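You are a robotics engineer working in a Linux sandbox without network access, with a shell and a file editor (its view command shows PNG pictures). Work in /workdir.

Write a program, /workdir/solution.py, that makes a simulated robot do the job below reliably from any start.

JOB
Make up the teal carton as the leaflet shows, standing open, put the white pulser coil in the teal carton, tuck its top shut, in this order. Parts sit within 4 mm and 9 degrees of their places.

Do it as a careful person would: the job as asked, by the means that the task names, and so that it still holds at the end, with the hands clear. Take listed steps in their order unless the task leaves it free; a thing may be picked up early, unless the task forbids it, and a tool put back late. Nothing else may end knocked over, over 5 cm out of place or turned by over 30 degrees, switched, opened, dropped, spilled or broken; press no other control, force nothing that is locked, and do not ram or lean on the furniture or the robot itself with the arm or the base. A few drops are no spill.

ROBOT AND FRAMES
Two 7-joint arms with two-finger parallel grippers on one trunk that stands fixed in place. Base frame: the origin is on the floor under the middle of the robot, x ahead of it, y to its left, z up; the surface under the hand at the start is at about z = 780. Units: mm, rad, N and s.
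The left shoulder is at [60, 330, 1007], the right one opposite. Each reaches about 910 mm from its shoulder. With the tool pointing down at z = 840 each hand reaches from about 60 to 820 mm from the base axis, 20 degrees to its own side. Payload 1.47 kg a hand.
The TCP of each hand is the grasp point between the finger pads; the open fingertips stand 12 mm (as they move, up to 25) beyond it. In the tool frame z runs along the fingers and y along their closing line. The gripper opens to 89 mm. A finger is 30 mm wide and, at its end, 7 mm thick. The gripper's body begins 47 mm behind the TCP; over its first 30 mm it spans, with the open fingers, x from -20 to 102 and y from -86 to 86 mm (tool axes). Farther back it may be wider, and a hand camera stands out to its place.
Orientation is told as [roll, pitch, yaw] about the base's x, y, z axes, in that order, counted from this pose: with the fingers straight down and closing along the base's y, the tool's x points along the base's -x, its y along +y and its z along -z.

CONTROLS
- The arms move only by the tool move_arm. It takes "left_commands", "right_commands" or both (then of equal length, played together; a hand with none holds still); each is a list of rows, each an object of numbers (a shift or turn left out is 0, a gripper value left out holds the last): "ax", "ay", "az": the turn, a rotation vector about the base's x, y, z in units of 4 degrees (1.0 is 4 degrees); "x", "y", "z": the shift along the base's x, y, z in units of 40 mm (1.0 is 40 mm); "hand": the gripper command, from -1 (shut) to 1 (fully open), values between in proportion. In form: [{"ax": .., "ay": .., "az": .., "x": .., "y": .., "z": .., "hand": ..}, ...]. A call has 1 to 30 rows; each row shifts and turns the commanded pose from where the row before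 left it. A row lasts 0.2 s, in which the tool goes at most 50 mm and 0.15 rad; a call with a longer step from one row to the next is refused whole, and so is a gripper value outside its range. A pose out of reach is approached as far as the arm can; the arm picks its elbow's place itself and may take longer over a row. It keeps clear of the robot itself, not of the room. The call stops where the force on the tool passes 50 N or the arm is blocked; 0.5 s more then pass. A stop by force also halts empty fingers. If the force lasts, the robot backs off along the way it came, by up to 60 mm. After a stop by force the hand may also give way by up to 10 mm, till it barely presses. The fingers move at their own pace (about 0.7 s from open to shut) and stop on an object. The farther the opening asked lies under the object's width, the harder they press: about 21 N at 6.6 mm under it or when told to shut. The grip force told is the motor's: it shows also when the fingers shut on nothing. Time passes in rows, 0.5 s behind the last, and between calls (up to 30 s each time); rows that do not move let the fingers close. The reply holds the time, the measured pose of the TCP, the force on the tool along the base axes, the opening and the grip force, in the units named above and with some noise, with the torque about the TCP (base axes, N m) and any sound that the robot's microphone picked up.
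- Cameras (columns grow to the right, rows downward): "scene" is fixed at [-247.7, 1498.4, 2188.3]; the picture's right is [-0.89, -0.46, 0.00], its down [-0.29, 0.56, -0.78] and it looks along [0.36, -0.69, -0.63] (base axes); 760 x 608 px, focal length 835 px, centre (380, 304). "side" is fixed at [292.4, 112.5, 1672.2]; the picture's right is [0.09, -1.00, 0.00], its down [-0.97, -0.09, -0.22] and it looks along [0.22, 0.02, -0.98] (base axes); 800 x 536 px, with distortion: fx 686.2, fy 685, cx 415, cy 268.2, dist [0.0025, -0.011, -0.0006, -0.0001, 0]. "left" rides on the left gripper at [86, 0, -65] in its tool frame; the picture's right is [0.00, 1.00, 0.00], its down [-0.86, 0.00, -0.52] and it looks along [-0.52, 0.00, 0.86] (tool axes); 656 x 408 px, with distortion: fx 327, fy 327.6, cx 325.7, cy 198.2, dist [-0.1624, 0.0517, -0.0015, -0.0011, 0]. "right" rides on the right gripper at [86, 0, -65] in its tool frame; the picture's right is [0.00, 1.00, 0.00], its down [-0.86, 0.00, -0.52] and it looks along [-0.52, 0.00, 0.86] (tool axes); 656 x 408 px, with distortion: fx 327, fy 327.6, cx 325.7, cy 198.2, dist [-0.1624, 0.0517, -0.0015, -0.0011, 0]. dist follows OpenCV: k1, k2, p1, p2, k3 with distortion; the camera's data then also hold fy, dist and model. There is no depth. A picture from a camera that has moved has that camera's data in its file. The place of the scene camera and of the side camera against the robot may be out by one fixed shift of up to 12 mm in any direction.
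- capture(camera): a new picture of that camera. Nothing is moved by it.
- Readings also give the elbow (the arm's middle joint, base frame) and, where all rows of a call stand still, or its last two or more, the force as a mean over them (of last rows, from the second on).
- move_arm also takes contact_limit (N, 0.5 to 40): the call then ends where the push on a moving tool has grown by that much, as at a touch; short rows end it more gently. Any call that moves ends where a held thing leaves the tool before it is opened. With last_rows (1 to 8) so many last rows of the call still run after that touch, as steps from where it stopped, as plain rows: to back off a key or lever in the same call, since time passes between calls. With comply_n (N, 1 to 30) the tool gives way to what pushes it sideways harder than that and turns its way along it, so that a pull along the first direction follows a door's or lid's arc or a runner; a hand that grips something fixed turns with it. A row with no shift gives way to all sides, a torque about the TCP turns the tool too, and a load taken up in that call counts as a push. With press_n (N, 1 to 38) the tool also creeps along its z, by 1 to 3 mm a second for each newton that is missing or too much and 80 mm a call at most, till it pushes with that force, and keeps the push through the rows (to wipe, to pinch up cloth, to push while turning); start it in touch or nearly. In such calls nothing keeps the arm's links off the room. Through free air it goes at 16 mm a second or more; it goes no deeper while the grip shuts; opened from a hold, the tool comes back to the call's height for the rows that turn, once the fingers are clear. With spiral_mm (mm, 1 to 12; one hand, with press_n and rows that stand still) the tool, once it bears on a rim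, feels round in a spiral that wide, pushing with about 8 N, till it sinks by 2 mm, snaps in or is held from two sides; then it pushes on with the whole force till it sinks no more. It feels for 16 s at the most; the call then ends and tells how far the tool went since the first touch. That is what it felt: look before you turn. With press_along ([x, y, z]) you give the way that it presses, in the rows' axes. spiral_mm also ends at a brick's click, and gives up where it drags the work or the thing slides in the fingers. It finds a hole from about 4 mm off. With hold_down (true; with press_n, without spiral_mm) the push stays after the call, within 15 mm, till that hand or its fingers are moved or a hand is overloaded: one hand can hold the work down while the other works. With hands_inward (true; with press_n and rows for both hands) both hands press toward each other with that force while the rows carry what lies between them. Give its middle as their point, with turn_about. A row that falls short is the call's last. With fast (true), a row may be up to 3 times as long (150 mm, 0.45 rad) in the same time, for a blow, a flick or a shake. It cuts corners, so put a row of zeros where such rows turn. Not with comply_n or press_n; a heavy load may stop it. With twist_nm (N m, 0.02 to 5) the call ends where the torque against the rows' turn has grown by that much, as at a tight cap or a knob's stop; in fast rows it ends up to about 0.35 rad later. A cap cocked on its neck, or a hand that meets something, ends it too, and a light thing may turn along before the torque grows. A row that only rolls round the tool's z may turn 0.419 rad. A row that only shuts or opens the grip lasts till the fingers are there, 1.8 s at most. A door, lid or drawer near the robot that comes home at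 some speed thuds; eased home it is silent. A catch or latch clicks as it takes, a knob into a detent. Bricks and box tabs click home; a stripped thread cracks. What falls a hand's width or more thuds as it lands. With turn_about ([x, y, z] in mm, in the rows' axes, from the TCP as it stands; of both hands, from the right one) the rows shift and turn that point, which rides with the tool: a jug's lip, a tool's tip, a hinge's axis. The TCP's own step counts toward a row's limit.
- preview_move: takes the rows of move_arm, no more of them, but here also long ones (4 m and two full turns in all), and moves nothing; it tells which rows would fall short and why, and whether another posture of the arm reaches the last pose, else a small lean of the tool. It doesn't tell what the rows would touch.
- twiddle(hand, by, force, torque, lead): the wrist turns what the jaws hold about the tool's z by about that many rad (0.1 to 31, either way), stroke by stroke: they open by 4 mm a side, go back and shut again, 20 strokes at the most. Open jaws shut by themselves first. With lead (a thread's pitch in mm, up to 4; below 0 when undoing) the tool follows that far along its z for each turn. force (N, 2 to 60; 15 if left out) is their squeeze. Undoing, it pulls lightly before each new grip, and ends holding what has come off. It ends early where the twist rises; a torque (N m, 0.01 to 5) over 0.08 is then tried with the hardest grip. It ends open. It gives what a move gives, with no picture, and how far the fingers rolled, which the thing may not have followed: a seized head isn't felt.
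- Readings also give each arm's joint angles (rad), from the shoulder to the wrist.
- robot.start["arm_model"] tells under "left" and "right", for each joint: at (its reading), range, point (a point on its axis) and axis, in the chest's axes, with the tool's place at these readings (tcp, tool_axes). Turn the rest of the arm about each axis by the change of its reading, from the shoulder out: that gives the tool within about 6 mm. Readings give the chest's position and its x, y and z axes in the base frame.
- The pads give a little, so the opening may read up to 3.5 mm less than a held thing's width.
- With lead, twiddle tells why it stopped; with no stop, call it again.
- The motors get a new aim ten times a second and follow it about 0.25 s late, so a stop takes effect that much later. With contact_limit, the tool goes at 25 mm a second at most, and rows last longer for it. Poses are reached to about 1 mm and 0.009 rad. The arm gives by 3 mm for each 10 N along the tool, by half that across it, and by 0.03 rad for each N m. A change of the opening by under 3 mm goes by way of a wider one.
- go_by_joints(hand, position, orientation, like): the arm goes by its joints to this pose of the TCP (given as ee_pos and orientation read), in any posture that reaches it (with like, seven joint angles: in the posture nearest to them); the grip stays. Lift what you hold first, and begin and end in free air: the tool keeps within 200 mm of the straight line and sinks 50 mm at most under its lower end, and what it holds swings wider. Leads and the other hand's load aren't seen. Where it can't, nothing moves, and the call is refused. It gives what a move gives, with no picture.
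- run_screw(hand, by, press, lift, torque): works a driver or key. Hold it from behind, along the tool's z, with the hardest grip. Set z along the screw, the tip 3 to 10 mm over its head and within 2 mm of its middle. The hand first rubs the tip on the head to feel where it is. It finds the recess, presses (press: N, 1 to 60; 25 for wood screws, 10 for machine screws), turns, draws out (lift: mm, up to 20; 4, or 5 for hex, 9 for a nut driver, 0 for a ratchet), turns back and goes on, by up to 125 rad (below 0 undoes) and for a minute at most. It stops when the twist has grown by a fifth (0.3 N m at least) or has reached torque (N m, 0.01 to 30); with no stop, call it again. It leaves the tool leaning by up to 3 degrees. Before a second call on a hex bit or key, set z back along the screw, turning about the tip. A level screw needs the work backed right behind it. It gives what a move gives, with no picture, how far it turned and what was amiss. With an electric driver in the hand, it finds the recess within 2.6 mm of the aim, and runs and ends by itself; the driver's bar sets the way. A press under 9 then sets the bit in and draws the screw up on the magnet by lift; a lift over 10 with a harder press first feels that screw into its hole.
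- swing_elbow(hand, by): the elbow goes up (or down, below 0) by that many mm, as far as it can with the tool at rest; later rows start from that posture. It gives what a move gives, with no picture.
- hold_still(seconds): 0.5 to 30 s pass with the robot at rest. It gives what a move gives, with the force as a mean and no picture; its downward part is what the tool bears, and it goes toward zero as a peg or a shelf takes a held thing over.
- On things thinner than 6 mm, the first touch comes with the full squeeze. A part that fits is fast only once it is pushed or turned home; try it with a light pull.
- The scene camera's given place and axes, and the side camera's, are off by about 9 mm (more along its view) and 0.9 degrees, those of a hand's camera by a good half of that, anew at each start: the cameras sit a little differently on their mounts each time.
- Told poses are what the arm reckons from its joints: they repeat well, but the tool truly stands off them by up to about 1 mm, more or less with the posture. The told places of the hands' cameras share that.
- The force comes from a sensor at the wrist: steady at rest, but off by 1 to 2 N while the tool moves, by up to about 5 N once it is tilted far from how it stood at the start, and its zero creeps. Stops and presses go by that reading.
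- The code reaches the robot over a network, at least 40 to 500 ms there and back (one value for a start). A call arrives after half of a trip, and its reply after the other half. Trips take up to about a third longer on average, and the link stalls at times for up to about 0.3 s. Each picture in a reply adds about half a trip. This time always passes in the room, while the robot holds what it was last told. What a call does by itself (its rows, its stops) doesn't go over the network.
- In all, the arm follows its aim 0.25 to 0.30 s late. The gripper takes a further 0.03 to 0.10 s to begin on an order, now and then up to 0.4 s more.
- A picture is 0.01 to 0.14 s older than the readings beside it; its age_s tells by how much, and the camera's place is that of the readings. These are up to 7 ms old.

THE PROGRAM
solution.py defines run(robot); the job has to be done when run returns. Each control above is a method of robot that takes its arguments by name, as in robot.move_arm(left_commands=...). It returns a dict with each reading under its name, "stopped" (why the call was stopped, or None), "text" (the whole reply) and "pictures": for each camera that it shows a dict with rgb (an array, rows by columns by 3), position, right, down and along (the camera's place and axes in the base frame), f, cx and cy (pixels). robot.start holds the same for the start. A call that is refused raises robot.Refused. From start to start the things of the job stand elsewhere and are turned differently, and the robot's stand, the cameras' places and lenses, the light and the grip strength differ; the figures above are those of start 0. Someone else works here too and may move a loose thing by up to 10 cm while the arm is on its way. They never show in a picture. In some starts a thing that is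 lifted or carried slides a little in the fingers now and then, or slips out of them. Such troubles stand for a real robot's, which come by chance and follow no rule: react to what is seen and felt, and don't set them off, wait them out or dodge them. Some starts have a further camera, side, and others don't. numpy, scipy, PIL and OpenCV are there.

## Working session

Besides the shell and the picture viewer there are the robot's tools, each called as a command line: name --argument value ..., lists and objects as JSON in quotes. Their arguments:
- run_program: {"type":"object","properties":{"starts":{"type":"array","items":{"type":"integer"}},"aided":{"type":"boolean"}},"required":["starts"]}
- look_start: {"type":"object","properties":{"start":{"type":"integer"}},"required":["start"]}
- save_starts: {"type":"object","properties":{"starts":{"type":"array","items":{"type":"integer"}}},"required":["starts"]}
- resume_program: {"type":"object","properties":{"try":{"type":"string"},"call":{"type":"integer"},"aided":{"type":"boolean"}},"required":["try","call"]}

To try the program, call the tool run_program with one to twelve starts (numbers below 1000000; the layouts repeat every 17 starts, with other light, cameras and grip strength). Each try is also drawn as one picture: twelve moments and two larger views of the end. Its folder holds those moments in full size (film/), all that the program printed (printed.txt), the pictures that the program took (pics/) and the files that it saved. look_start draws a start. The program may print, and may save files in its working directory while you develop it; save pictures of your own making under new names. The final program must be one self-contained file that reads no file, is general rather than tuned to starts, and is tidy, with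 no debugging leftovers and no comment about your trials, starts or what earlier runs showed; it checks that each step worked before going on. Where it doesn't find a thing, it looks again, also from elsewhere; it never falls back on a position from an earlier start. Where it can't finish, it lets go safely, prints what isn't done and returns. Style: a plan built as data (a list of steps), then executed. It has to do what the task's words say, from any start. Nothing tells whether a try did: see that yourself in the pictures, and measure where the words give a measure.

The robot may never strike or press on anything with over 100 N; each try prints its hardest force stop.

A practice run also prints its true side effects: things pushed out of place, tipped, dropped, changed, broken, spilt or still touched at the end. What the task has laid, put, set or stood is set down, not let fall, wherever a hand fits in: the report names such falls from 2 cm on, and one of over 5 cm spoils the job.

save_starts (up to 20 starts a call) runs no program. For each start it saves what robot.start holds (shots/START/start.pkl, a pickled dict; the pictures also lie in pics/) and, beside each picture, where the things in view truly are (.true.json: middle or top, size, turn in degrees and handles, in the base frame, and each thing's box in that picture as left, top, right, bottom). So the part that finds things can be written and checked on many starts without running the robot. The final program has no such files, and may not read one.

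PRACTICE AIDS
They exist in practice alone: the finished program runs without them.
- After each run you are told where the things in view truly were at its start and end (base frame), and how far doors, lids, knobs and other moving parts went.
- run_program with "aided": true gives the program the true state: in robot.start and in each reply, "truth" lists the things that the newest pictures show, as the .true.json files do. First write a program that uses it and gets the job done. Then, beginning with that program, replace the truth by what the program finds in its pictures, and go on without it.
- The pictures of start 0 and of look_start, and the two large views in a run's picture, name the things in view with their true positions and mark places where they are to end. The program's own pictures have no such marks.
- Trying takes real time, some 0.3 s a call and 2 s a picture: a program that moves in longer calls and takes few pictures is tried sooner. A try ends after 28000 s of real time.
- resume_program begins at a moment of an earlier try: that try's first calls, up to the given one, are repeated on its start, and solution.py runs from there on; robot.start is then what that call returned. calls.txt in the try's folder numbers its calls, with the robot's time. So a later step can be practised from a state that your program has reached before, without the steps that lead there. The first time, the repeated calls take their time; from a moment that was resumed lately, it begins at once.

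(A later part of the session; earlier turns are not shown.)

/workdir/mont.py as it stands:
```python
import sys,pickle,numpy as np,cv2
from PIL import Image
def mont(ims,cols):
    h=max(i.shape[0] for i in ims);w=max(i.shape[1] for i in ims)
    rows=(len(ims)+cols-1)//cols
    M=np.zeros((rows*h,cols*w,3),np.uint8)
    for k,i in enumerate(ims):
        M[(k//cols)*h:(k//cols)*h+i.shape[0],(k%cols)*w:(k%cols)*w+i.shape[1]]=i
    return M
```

View /workdir/v/a.png

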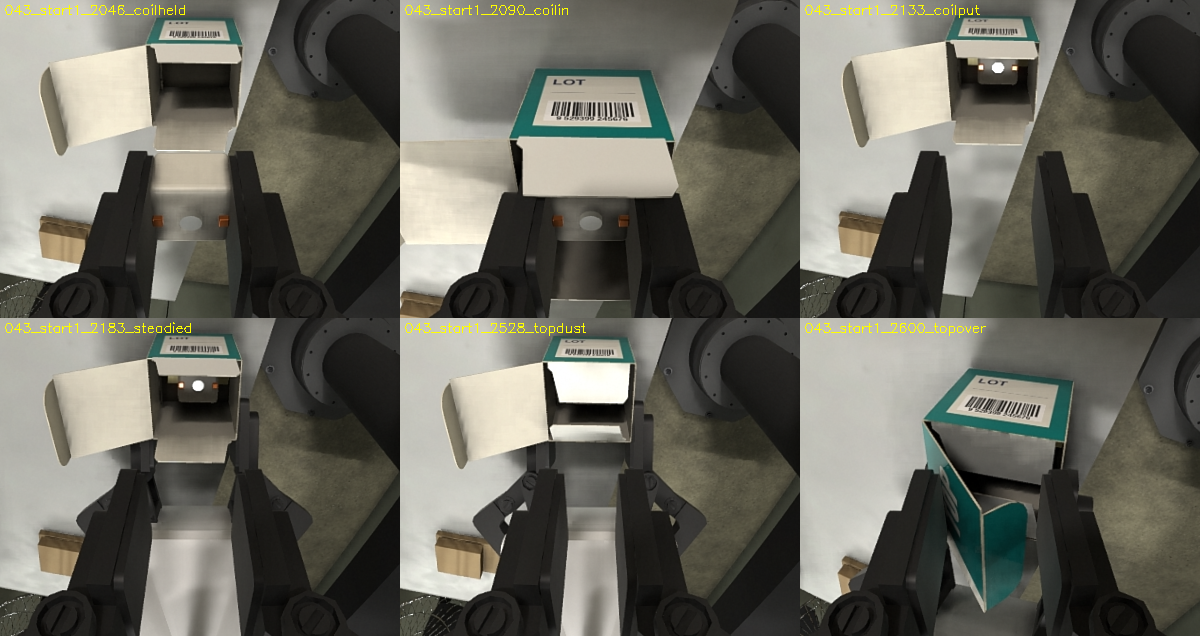

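```bash
cd /workdir && ls && cat src/a_geom.py src/b_arm.py
```

```text
crop.py
dv.py
exp.py
kin.py
lay.py
lib.py
mk.sh
mont.py
pics
pv.py
rp.sh
runs
s1.py
s2.py
s3.py
shots
solution.py
src
start0
t1.py
t2.py
t3.py
t4.py
t5.py
t6.py
v
x_job.py
"""Make up a reverse tuck end carton, put the pulser coil in and tuck the top shut.

The left hand opens the flat blank and holds the carton, the right hand works its flaps.

Carton frame: origin in the middle, x toward the front (the panel with the bottom lid),
y toward the top, z toward the side that the left hand comes from.
End frame: origin in the middle of an opening, z out of it, x from the lid's hinge toward
the side where the tuck goes in, y away from the left hand.
Units: mm, degrees and N.
"""
import re
from collections import Counter, namedtuple
from dataclasses import dataclass, field, replace

import cv2
import numpy as np
from scipy.spatial.transform import Rotation

TABLE = 780.0            # height of the table
SIDE = 44.0              # the carton is a cube
HALF = SIDE / 2
LID, TUCK, FLAP = 43.0, 13.3, 21.4
REST = 16.5              # the blank lies this high on its rest
COIL_TOP = 17.7          # height of the coil's white block
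OPEN = 88.8              # widest opening of a gripper
X, Y, Z = np.eye(3)


class Setback(Exception):
    """A step did not work; the plan goes on at the step named, or tries this one again."""

    def __init__(self, what, back_to=None):
        super().__init__(what)
        self.back_to = back_to


# ---------------------------------------------------------------- geometry

def unit(v):
    v = np.asarray(v, float)
    return v / np.linalg.norm(v)


def rot(axis, degrees):
    return cv2.Rodrigues(unit(axis) * np.radians(degrees))[0]


def rotvec(R):
    return Rotation.from_matrix(R).as_rotvec()


def pose(R=np.eye(3), p=(0, 0, 0)):
    T = np.eye(4)
    T[:3, :3], T[:3, 3] = R, p
    return T


def frame(z, x):
    z = unit(z)
    x = unit(x - z * (x @ z))
    return np.column_stack([x, np.cross(z, x), z])


def inv(T):
    return pose(T[:3, :3].T, -T[:3, :3].T @ T[:3, 3])


def apply(T, points):
    return np.asarray(points, float) @ T[:3, :3].T + T[:3, 3]


def shift(T, by):
    return pose(T[:3, :3], T[:3, 3] + by)


def about(point, axis, degrees):
    """The motion that turns things about a line."""
    R = rot(axis, degrees)
    return pose(R, point - R @ point)


def heading(v):
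    return np.degrees(np.arctan2(v[1], v[0]))


def wrap(angle, period=360.0):
    return (angle + period / 2) % period - period / 2


def down(yaw):
    """Fingers straight down, the camera on the side that yaw points to."""
    return frame(-Z, rot(Z, yaw) @ X)


def finger_length(gap):
    """How far the fingertips stand beyond the TCP; the fingers swing on parallel links."""
    return np.sqrt(55.0 ** 2 - (gap / 2 - 9) ** 2) - 30.04


def tips(F, R, point, gap, finger=0):
    """Waypoint with the fingertips at a point of the frame F: their middle (finger 0), or the
    inner edge of the finger on the tool's +y (1) or -y (-1) side."""
    tcp = np.asarray(point, float) - R[:, 2] * finger_length(gap) - R[:, 1] * finger * gap / 2
    return F @ pose(R, tcp), gap


BASE = pose()
ENDS = {"bottom": pose(frame(-Y, -X), -HALF * Y), "top": pose(frame(Y, X), HALF * Y)}


# ---------------------------------------------------------------- the arms

class Link:
    """The robot and its newest readings."""

    def __init__(self, robot):
        self.robot = robot
        self.reading = robot.start

    def call(self, control, **arguments):
        try:
            self.reading = getattr(self.robot, control)(**arguments)
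        except self.robot.Refused as refusal:
            raise Setback(f"{control} was refused: {refusal}") from refusal
        return self.reading["stopped"]

    def wait(self, seconds):
        self.call("hold_still", seconds=seconds)


class Arm:
    """One arm. Waypoints are poses of the TCP, or pairs of a pose and an opening."""

    def __init__(self, link, side):
        self.link, self.side = link, side
        self.aim = self.pose
        self.opening = self.gap
        self.mount = np.zeros(6)       # how the camera sits off its told place
        self.clicked = False
        self.load = 0                  # width of the thing held

    def read(self, name):
        return self.link.reading[f"{self.side}_{name}"]

    @property
    def pose(self):
        turn = Rotation.from_euler("xyz", self.read("orientation")).as_matrix()
        return pose(turn @ down(180), self.read("ee_pos"))

    @property
    def gap(self):
        return self.read("finger_gap")

    @property
    def force(self):
        return np.array(self.read("contact_force"))

    def rows(self, waypoints, step, turn):
        """Rows of move_arm along the waypoints, each with the pose and opening it ends at."""
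        rows, T, gap = [], self.aim, self.opening
        for waypoint in waypoints:
            goal, goal_gap = waypoint if isinstance(waypoint, tuple) else (waypoint, gap)
            way, spin = goal[:3, 3] - T[:3, 3], rotvec(goal[:3, :3] @ T[:3, :3].T)
            n = int(np.ceil(max(np.linalg.norm(way) / step, np.linalg.norm(spin) / turn, 1)))
            values = np.r_[way / 40, np.degrees(spin) / 4] / n
            for part in np.arange(1, n + 1) / n:
                row = dict(zip(("x", "y", "z", "ax", "ay", "az"), values.tolist()))
                opening = gap + (goal_gap - gap) * part
                if goal_gap != gap:
                    row["hand"] = self.command(opening)
                there = pose(cv2.Rodrigues(spin * part)[0] @ T[:3, :3], T[:3, 3] + way * part)
                rows.append((row, there, opening))
            T, gap = goal, goal_gap
        return rows

    @staticmethod
    def command(gap):
        return float(np.clip(gap / 44.5 - 1, -1, 1))

    def attempt(self, *waypoints, step=40, turn=0.13, **options):
        """Go along the waypoints; returns why the arm stopped short, or None."""
        rows = self.rows(waypoints, step, turn)
        while rows:
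            batch = rows[:30]
            stopped = self.send([row for row, _, _ in batch], **options)
            if not stopped:
                _, self.aim, self.opening = batch[-1]
                rows = rows[30:]
                if np.linalg.norm((self.pose - self.aim)[:3, 3]) < 6:
                    continue
                stopped = "it fell short"
            self.aim = self.pose
            row = re.search(r"row (\d+)", stopped)
            if "held thing left" not in stopped or not row:
                return stopped
            # Flaps that slip off the fingers cause this stop too; a real loss shows in the opening.
            if self.load and self.gap < self.load - 3:
                return stopped
            rest = rows[min(int(row.group(1)), len(rows)) - 1:]
            rows = self.rows([(T, gap) for _, T, gap in rest], step, turn)
        return None

    def send(self, rows, **options):
        stopped = self.link.call("move_arm", **{f"{self.side}_commands": rows}, **options)
        self.clicked |= "click" in self.link.reading["text"]
        return stopped

    def move(self, *waypoints, **options):
        stopped = self.attempt(*waypoints, **options)
        if stopped:
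            raise Setback(f"the {self.side} arm stopped: {stopped}")

    def hover(self, *waypoints, **options):
        """Move to a place in free air, and count what follows from where the tool truly is."""
        self.move(*waypoints, **options)
        self.aim = self.pose

    def back_off(self, distance, **options):
        self.hover(shift(self.aim, -self.aim[:3, 2] * distance), **options)

    def grip(self, gap):
        self.send([{"hand": self.command(gap)}])
        self.opening = gap

    def swing(self, T, posture):
        """Go to a pose high in free air by the joints, in about the posture given."""
        angles = Rotation.from_matrix(T[:3, :3] @ down(180).T).as_euler("xyz")
        stopped = self.link.call("go_by_joints", hand=self.side, position=T[:3, 3].tolist(),
                                 orientation=angles.tolist(), like=list(posture))
        self.aim = self.pose
        if stopped:
            raise Setback(f"the {self.side} arm stopped: {stopped}")
```

```bash
cd /workdir && cat x_job.py
```

```text
np.set_printoptions(precision=1,suppress=True,linewidth=150)
import pickle
SHORT={'side panel':'S','top lid':'TL','top tuck':'TT','bottom lid':'BL','bottom tuck':'BT','bottom label-side dust flap':'BD2','bottom far-side dust flap':'BD1','top label-side dust flap':'TD2','top far-side dust flap':'TD1','white pulser coil':'coil','blank rest':'rest'}
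def parts(T):
    o={}
    for t in T or []:
        n=SHORT.get(t['name'])
        if t['name']=='teal carton':n='C' if 'centre' in t else 'G'
        if n:o[n]=t
    return o
def true_pose(p):
    S=np.radians(p['S']['now'] if 'S' in p else 90);s,c=22*np.sin(S),22*np.cos(S)
    KP={'BL':(s,-22.5,c),'TL':(-s,22.5,-c),'BD1':(0,-21.55,22),'BD2':(0,-21.55,-22),'TD1':(0,21.55,22),'TD2':(0,21.55,-22)}
    n=[k for k in KP if k in p]
    if len(n)<3:return None
    A=np.array([KP[k] for k in n],float);B=np.array([p[k]['pivot'] for k in n],float)
    A2=list(A-A.mean(0));B2=list(B-B.mean(0))
    R=Rotation.align_vectors(B2,A2)[0].as_matrix()
    for k in n:
        ax=np.array(p[k]['axis']);m=Z if k[1]=='L' else np.array([s,0,c])/22
        A2.append(m*60);B2.append(ax*60*np.sign(ax@R@m))
    R=Rotation.align_vectors(B2,A2)[0].as_matrix()
    return pose(R,B.mean(0)-R@A.mean(0))
def holder_grip(pitch,tip):
    return tips(BASE,rot(X,-pitch)@frame(-Z,Y),tip,SIDE)[0]
GRIP=holder_grip(15,(0,-2,-4));STEADY=holder_grip(25,(0,-2,9))
OVER=frame(-Z,-X)
def across(lean): return frame(rot(Y,lean)@-Z,Y)
PICKING=[0.3,0.15,0.05,2.0,0.0,1.0,1.95];WORKING=[0.7,0.2,0,1.6,0,1.3,0.5]
class J:
    def __init__(s,robot):
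        s.link=Link(robot);s.left=Arm(s.link,'left');s.right=Arm(s.link,'right');s.n=0
    def see(s,arm,tag,keys=''):
        r=s.link.robot.capture(camera=arm.side);p=parts(r['truth']);s.n+=1
        pickle.dump(dict(pic=r['pictures'][arm.side],truth=r['truth'],left=s.left.pose,right=s.right.pose,side=arm.side,gaps=(s.left.gap,s.right.gap)),open(f"d_{int(s.link.reading['clock']*10):04d}_{tag}.pkl",'wb'))
        if keys:print(tag,' '.join(f"{k}={p[k]['now']:.0f}" for k in keys.split() if k in p),'g',s.left.gap,s.right.gap,'Fz',s.right.force[2])
        s.p=p;return true_pose(p)
    def survey(s):
        t=parts(s.link.reading['truth']);g=t['G'];R=rot(Z,g['yaw']+180);p=np.array(g['top'])+R@[-22,20.55,0];p[2]=TABLE
        s.W=W=pose(R,p);c=np.array(t['coil']['centre']);s.coil=c
        best=-1e9;box=np.array(t0['pivot']) if (t0:=next((q for q in s.link.reading['truth'] if q['name']=='back box flap'),None)) else p-[0,340,0]
        rest=apply(W,[(x,y,0) for x in(-40,0,45) for y in(-22,22)])
        for yaw in(-5,12,22):
          for x in range(470,590,10):
            for y in range(-120,111,10):
                q=np.array([x,y,TABLE]);R=rot(Z,yaw);L=(rest-q)@R
                lane=np.hypot(np.maximum(abs(L[:,0])-55,0),np.maximum(abs(L[:,1]-90)-70,0)).min()
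                lc=(c-q)@R;lanec=np.hypot(max(abs(lc[0])-55,0),max(abs(lc[1]-90)-70,0))
                d=min(np.linalg.norm(q-c)-100,0)+min(np.linalg.norm(q+R@[60,0,0]-c)-100,0)*.3+min(lanec-25,0)+min(np.linalg.norm(q-rest,axis=1).min()-75,0)*2+min(y-box[1]-190,0)*2+min(lane-8,0)*2-.03*np.linalg.norm(q-[520,p[1]-120,790])-abs(yaw-12)*.1
                if d>best:best,s.spot,s.yaw=d,q,yaw
        print('spot',s.spot,s.yaw,round(best))
        s.right.hover(pose(down(180),(430,p[1]-200,1020)));s.see(s.right,'overview')
        s.right.swing(pose(down(0),(400,-300,1100)),WORKING)
        h=heading(W[:3,1])
        def view(hd,lean,spin):
            R=rot(Z,hd)@rot(Y,lean)@rot(X,spin)@down(0);return pose(R,p+[0,0,18]-R@[25,0,115])
        s.left.swing(shift(view(-90,0,0),[-50,0,100]),PICKING[:6]+[-1.2])
        for i,v in enumerate(((-90,-18,0),(0,-15,0),(h,15,0),(h,-15,0))):
            s.left.hover(view(*v));s.see(s.left,f'blank{i}')
    def open(s):
        a,W=s.left,s.W
        def near(x,z,lean): return tips(W,rot(Y,-lean)@down(90),(x,0,z),OPEN,-1)
        def mid(x,z,lean,gap):
            R=rot(Y,-lean)@down(90);return tips(W,R,np.array([x,0,z])+10.5*R[:,2],gap)
        a.hover(near(-48,110,12),near(-48,40,12));s.see(a,'blankclose')
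        a.move(near(-48,8,12),near(-40,8,12),step=5)
        a.move(near(-40,8,3.5),near(-40,10,-2.5),turn=.03)
        a.grip(37)
        a.attempt(mid(26,58.5,8,37),step=30,turn=.1)
        a.attempt(mid(18.8,54.6,22,37),step=10)
        s.link.wait(1)
        a.move(mid(19,50,22,48),mid(17,46,20,58),mid(14,44,12,68),mid(14,44,0,76),step=10,turn=.05)
        s.link.wait(1)
        K=W@pose(p=(14,0,39))
        a.hover((shift(K@GRIP,[0,0,30]),76),shift(K@GRIP,[0,0,70]));s.K=s.see(a,'tube','S')
    def take(s):
        a=s.left;K=pose(s.W[:3,:3],s.K[:3,3])
        a.move(shift(K@GRIP,[0,0,25]),K@GRIP,step=15);a.grip(38)
        a.move(shift(a.aim,[0,0,40]),step=10);s.see(a,'lifted','S')
        s.station=Ks=pose(rot(Z,s.yaw)@rot(X,-90),s.spot+[0,0,170])
        a.hover(shift(a.aim,[0,0,50]),Ks@GRIP);s.see(a,'held')
    def nominal(s): return s.left.pose@inv(GRIP)
    def square(s):
        w,h=s.right,s.left
        N=s.nominal();E=N@ENDS['bottom']
        w.hover(tips(E,OVER,(3,0,130),60),tips(E,OVER,(3,0,75),60));K=s.see(w,'station0','S')
        w.hover(tips(E,across(-10),(10,0,80),60));s.see(w,'station1')
        w.hover(tips(E,across(20),(0,10,80),60));s.see(w,'station2')
        w.hover(tips(E,rot(Y,-20)@OVER,(0,0,80),60));s.see(w,'station3')
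        w.hover(tips(E,OVER,(3,0,75),60))
        for i in range(3):
            N=s.nominal();D=inv(N)@K;print('off',D[:3,3],np.degrees(rotvec(D[:3,:3])))
            E=shift(N,N[:3,:3]@(D[:3,3]*[0,1,1]))@ENDS['bottom']
            w.move(tips(E,OVER,(0,0,30),60),tips(E,OVER,(0,0,-8),44)[0],step=15)
            w.grip(43);h.grip(52)
            w.move(tips(N@ENDS['bottom'],OVER,(0,0,-8),44)[0],step=2)
            h.grip(38);w.grip(58)
            w.hover(tips(E,OVER,(3,0,75),58),step=20);K=s.see(w,'squared','S')
            if abs(s.p['S']['now']-90)<1.5:break
        s.K=K;D=inv(s.nominal())@K;print('off',D[:3,3],np.degrees(rotvec(D[:3,:3])))
    def go(s,*stops,step):
        s.right.move(*[tips(s.E,across(l),(x,0,z),g,f) for l,x,z,g,f in stops],step=step,turn=.08)
    def edge(s):
        w=s.right;return apply(inv(s.E)@w.pose,(0,w.gap/2,finger_length(w.gap)))
    def settle(s,x,z,within=.3,lean=10):
        w=s.right
        for i in range(5):
            w.hover(tips(s.E,across(lean),(x,0,z),w.gap,1)[0],step=4);e=s.edge()-(x,0,z)
            if abs(e[0])<within and abs(e[2])<2*within:break
        return i
    def feel(s,end):
        w=s.right;s.E=s.K@ENDS[end]
        def touch(start,way,stiff,lean):
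            s.settle(*start,.5,lean);F0=w.force;d=s.E[:3,:3]@way
            for i in range(12):
                w.move(shift(w.aim,d*1.0),step=2);F=(F0-w.force)@d
                if F>1.3:break
            s.link.wait(.5);F=(F0-w.force)@d
            p=s.edge()-np.array(way)*F/stiff;print('feel',i,p.round(2),round(F,2));return p
        s.go((10,14,60,24,1),(10,20,25,24,1),step=25);w.grip(24);w.aim=w.pose
        s.E=s.E@pose(p=(0,0,touch((20,3.5),-Z,2.1,10)[2]-.6))
        s.go((10,20,3,24,1),(0,26,3,24,1),step=5)
        s.E=s.E@pose(p=(touch((26,-3.2),-X,1.7,0)[0]-23,0,0))
        s.go((0,26,-3,24,1),(5,26,10,24,1),(10,14,60,24,1),step=15)
    def dust(s,end):
        w=s.right;E=s.E;e=end[0].upper()
        w.hover(tips(E,OVER,(3,0,60),58))
        w.move(tips(E,OVER,(3,0,9),58),step=15);w.grip(8)
        w.move(tips(E,OVER,(3,0,2),8),tips(E,OVER,(3,0,-.3),8),step=4)
        s.link.wait(2)
        w.hover(tips(E,OVER,(3,0,75),8),step=15);return s.see(w,end+'dust',f'{e}D1 {e}D2 {e}L {e}T S')
    def prefold(s,end):
        w=s.right;s.E=E=s.K@ENDS[end];e=end[0].upper();hinge=np.array([-22,0,.5])
        w.hover(tips(E,across(0),(-22,0,75),16))
        w.move(tips(E,across(0),hinge+45*Z,16),step=10);w.grip(6.5)
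        path=[]
        for lid,lean,aside,back in((-12,8,6,2),(-25,15,6,2),(-38,22,6,2),(-50,27,5,2),(-61,30,3,2)):
            R=across(lean);path.append(tips(E,R,hinge+rot(Y,lid)@Z*LID-R@[0,aside,back],6.5,-1))
        w.move(*path,step=5);w.grip(16)
        w.back_off(50,step=8);s.see(w,end+'prefold',f'{e}L {e}T')
        if end=='top':
            s.go((22,-8,60,6.5,-1),(22,-12,20,6.5,-1),step=20)
            s.go((22,-28,12,6.5,-1),(10,-38,6,6.5,-1),(-2,-43,.3,6.5,-1),step=4);s.link.wait(2);s.see(w,'lidback','TL TT')
            s.go((10,-38,6,6.5,-1),(22,-22,16,6.5,-1),(10,-10,65,6.5,-1),step=10);s.see(w,'lidrest','TL TT')
    def close(s,end):
        w=s.right;e=end[0].upper();go=s.go
        go((6,14,60,86,1),step=25);w.grip(86);w.aim=w.pose;go((6,14,3,86,1),step=8);go((15,14,3,30.5,1),step=3);s.see(w,end+'over',f'{e}L {e}T')
        go((13,-4,22,30.5,-1),(10,0,16.5,34,-1),(3,-1,10.8,34,-1),step=4);go((3,-1.3,10.8,29,-1),(3,-1.5,10.8,24,-1),step=2);w.grip(24);s.see(w,end+'V',f'{e}L {e}T S')
        w.clicked=False;log=''
        for x in np.arange(21.4,18,-.55):
            n=s.settle(x,6.2,.35);F0=w.force[2]
            w.move(shift(w.aim,s.E[:3,2]*(1.5-s.edge()[2])),step=1.5);F=w.force[2]-F0
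            p=parts(s.link.robot.capture(camera='right')['truth']);log+=f" {x:.1f}({n}){s.edge()[[0,2]]}:{p[e+'L']['now']:.0f}/{p[e+'T']['now'] if e+'T' in p else 0:.0f}/{F:.1f}"
            if F<1.3:break
            w.move(shift(w.aim,s.E[:3,2]*4.7),step=3)
        go((10,25,2,24,1),(3,5,4,24,-1),(0,6,1,24,-1),step=2)
        print(log,w.gap,w.clicked,w.force)
        go((0,8,75,24,-1),step=15);s.see(w,end+'shut',f'{e}L {e}T S {e}D2')
        if not w.clicked or s.p[e+'T']['now']<80:raise Setback('no click')
    def flip(s):
        h,w=s.left,s.right;E=s.K@ENDS['bottom']
        w.hover(tips(E,OVER,(0,0,60),60));w.move(tips(E,OVER,(0,0,-9),44)[0],step=15)
        w.grip(41);h.grip(56);w.move(tips(h.pose@inv(STEADY)@ENDS['bottom'],OVER,(0,0,-9),44)[0],step=4,turn=.05)
        h.grip(38);w.grip(58);w.back_off(80);s.K=s.see(w,'regripped','S BL');s.grip=inv(s.K)@h.pose;print('grip err',(s.grip-STEADY)[:3,3],h.gap)
        s.up=pose(rot(Z,s.yaw)@frame(Y,-X),s.spot+[0,0,170])
        w.hover(shift(w.aim,[0,-120,50]))
        h.hover(h.aim@pose(rot(Z,90)),s.up@s.grip)
        w.hover(tips(s.up@ENDS['top'],across(0),(-22,0,85),16));s.K=s.see(w,'flipped','S BL');s.grip=inv(s.K)@h.pose
    def stand(s):
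        h=s.left;K=shift(s.up,[0,0,23-170]);T=K@s.grip
        s.right.hover(tips(s.up@ENDS['top'],across(0),(0,60,80),16))
        h.hover(shift(T,[0,0,25]));h.move(shift(T,[0,0,5]),step=10)
        h.attempt(shift(T,[0,0,-5]),step=1,contact_limit=2.5);print('down',(h.pose-T)[:3,3],h.force)
        h.grip(62);h.back_off(45,step=15);s.see(h,'stoodleft');h.hover(shift(h.aim,-h.aim[:3,2]*90+[0,0,30]))
        s.right.hover(tips(K@ENDS['top'],across(0),(0,0,70),16));s.K=s.see(s.right,'stood','TL TT TD1 TD2 BL');s.diff(K)
    def diff(s,K): D=inv(K)@s.K;print('  moved',D[:3,3],np.degrees(rotvec(D[:3,:3])))
    def spread(s):
        w=s.right;K=s.K;E=K@ENDS['top']
        w.move(tips(E,OVER,(0,0,5),16),step=15)
        w.move(*[tips(E,OVER,(0,0,5),g) for g in(22,28,34,40,46,52)]);s.see(w,'spreading','TD1 TD2');s.link.wait(1)
        w.hover(tips(E,OVER,(0,0,25),40),tips(E,OVER,(0,0,70),40),step=10);s.K=s.see(w,'spread','TD1 TD2 TL TT');s.diff(K)
    def sweep(s,lean=35):
        w=s.right;E=s.E
        def corner(l,y,z,side):
            R=rot(X,-l)@across(0);return tips(E,R,np.array([2,y,z])-side*15*R[:,0],8)
        w.hover(corner(0,28,45,-1),step=20);w.move(corner(0,28,14,-1),step=10)
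        w.move(corner(0,16,11,-1),corner(0,8,6,-1),corner(0,3,0,-1),step=3);s.link.wait(1)
        w.move(corner(0,3,35,-1),corner(lean,-28,32,1),step=20)
        w.move(corner(lean,-28,16,1),step=6)
        w.move(corner(lean,-18,13,1),corner(lean,-11,7,1),corner(lean,-8,-1.5,1),step=3);s.link.wait(2)
        w.hover(corner(lean,-8,30,1),tips(E,across(0),(0,0,70),16),step=15);s.see(w,'topdust','TD1 TD2 TL')
    def coil_in(s):
        w=s.right;c=s.coil*[1,1,0]+[0,0,TABLE]
        for i in range(3):
            w.hover(shift(w.aim,[0,0,20]),tips(BASE,down(0),c+[0,0,110],60));s.see(w,'coilfar');t=s.p['coil'];c=np.array(t['centre'])*[1,1,0]+[0,0,TABLE]
            R=down(wrap(t['yaw']+90+45,180)-45)
            w.hover(tips(BASE,R,c+[0,0,50],60));s.see(w,'coilnear')
            w.attempt(tips(BASE,R,c+[0,0,9],60),step=10,contact_limit=4);s.see(w,'coilat')
            if np.linalg.norm((s.p['coil']['centre']-c)[:2])<3:break
        w.grip(14);print('coil gap',w.gap);E=s.K@ENDS['top']
        w.hover(shift(w.aim,[0,0,30]),shift(w.aim,[0,0,105]),tips(E,across(0),(0,0,65),22.7)[0]);s.see(w,'coilheld','TD1')
        w.hover(tips(E,across(0),(0,0,30),22.7)[0],step=15);w.hover(tips(E,across(0),(0,0,20),22.7)[0],step=15)
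        print(w.attempt(tips(E,across(0),(0,0,-7),22.7)[0],step=4,contact_limit=3),w.force);s.see(w,'coilin','TD1 TD2 TL TT')
        w.grip(27);K=s.K
        w.hover(tips(E,across(0),(0,0,20),27),tips(E,across(0),(0,0,70),27),step=8);s.K=s.see(w,'coilput','TD1 TD2 TL TT');s.diff(K);s.coilrep()
    def coilrep(s):
        c=s.p.get('coil')
        if c:print('  coil in K',apply(inv(s.K),c['centre']),wrap(c['yaw']-heading(s.K[:3,0]),180).round(),c['tilt'])
    def steady(s):
        h=s.left;T=s.K@STEADY;K=s.K
        h.hover((shift(T,-T[:3,2]*50),62));s.see(h,'steadyleft');h.move(T,step=10);h.grip(40);print('steady',h.gap,h.force)
        s.K=s.see(s.right,'steadied');s.diff(K)
def run(robot):
    s=J(robot)
    try:steps(s)
    except Setback as e:print('SETBACK',e,[l for l in s.link.reading['text'].split('\n') if 'row' in l]);import traceback;print([f.name+str(f.lineno) for f in traceback.extract_tb(e.__traceback__)][2:4])
def steps(s):
    s.survey();s.open();s.take();s.square();s.prefold('bottom');s.feel('bottom');s.dust('bottom');s.close('bottom');s.flip();s.prefold('top');s.stand();s.coil_in()
    s.steady();s.feel('top');s.sweep();s.close('top')
    s.left.grip(62);s.left.back_off(60);s.see(s.left,'endleft','TL BL');s.coilrep()
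```

```bash
cd /workdir && cat dv.py && cat mk.sh && ls runs/043_start1 && ./dv.py 043_start1 0.75 3 overview blank0 blank1 blank2 blank3 blankclose tube lifted held
```

```text
#!/usr/bin/env python3
# dv.py run scale cols tags...  -> v/a.png   (views saved by the dev overlay); env CROP=x0,y0,x1,y1
import sys,glob,os
from mont import *
sc=float(sys.argv[2]);cols=int(sys.argv[3]);ims=[]
for pat in sys.argv[1].split(','):
  for run in sorted(glob.glob(f'runs/{pat}*')):
    for n in sys.argv[4:]:
        for f in sorted(glob.glob(f'{run}/d_*_{n}.pkl')):
            im=np.array(pickle.load(open(f,'rb'))['pic']['rgb'])
            if os.environ.get('CROP'):x0,y0,x1,y1=map(int,os.environ['CROP'].split(','));im=im[y0:y1,x0:x1]
            im=cv2.resize(im,None,fx=sc,fy=sc,interpolation=cv2.INTER_CUBIC if sc>1 else cv2.INTER_AREA)
            cv2.putText(im,run[5:]+os.path.basename(f)[1:-4],(4,14),0,.45,(255,255,0),1);ims.append(im)
Image.fromarray(mont(ims,cols)).save('v/a.png');print(len(ims))
#!/bin/bash
cat "$@" > /workdir/solution.py
calls.txt
d_0015_overview.pkl
d_0094_blank0.pkl
d_0129_blank1.pkl
d_0163_blank2.pkl
d_0180_blank3.pkl
d_0198_blankclose.pkl
d_0376_tube.pkl
d_0428_lifted.pkl
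d_0465_held.pkl
d_0487_station0.pkl
d_0520_station1.pkl
d_0539_station2.pkl
d_0572_station3.pkl
d_0678_squared.pkl
d_0793_bottomprefold.pkl
d_1101_bottomdust.pkl
d_1215_bottomover.pkl
d_1267_bottomV.pkl
d_1359_bottomshut.pkl
d_1492_regripped.pkl
d_1599_flipped.pkl
d_1688_topprefold.pkl
d_1762_lidback.pkl
d_1793_lidrest.pkl
d_1875_stoodleft.pkl
d_1906_stood.pkl
d_1938_coilfar.pkl
d_1981_coilnear.pkl
d_2004_coilat.pkl
d_2046_coilheld.pkl
d_2090_coilin.pkl
d_2133_coilput.pkl
d_2147_steadyleft.pkl
d_2183_steadied.pkl
d_2528_topdust.pkl
d_2600_topover.pkl
d_2646_topV.pkl
d_2731_topshut.pkl
d_2754_endleft.pkl
film
film.png
pics
printed.txt
solution.py
9
```

View /workdir/v/a.png

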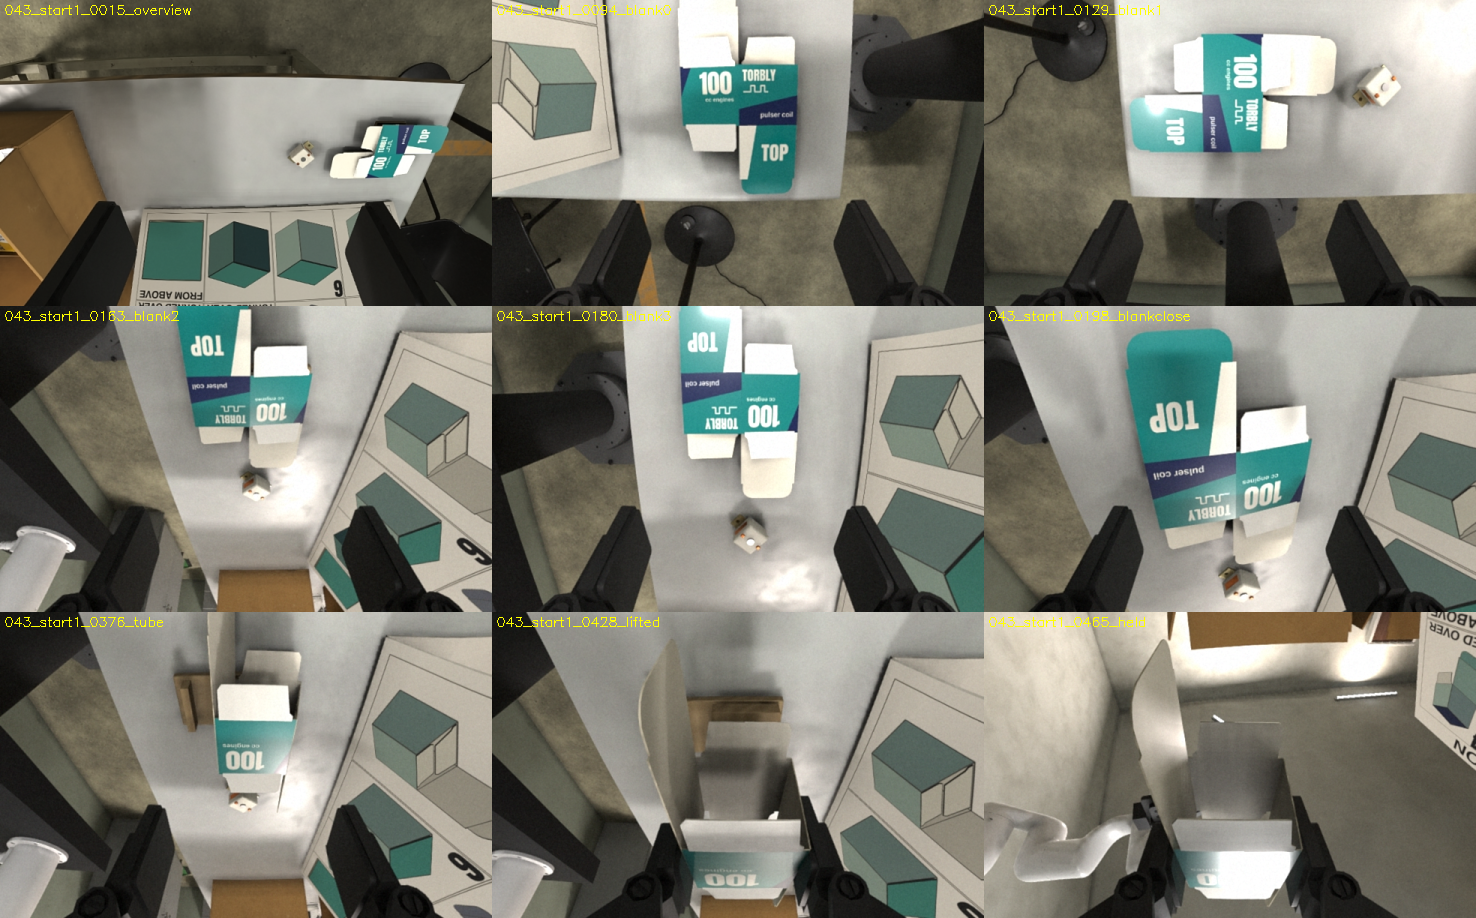

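```bash
cd /workdir && ./dv.py 043_start1 0.6 4 station0 station1 station2 station3 squared bottomprefold bottomdust bottomshut regripped flipped topprefold lidrest stoodleft stood coilfar coilnear steadyleft steadied topshut endleft
```

```text
20
```

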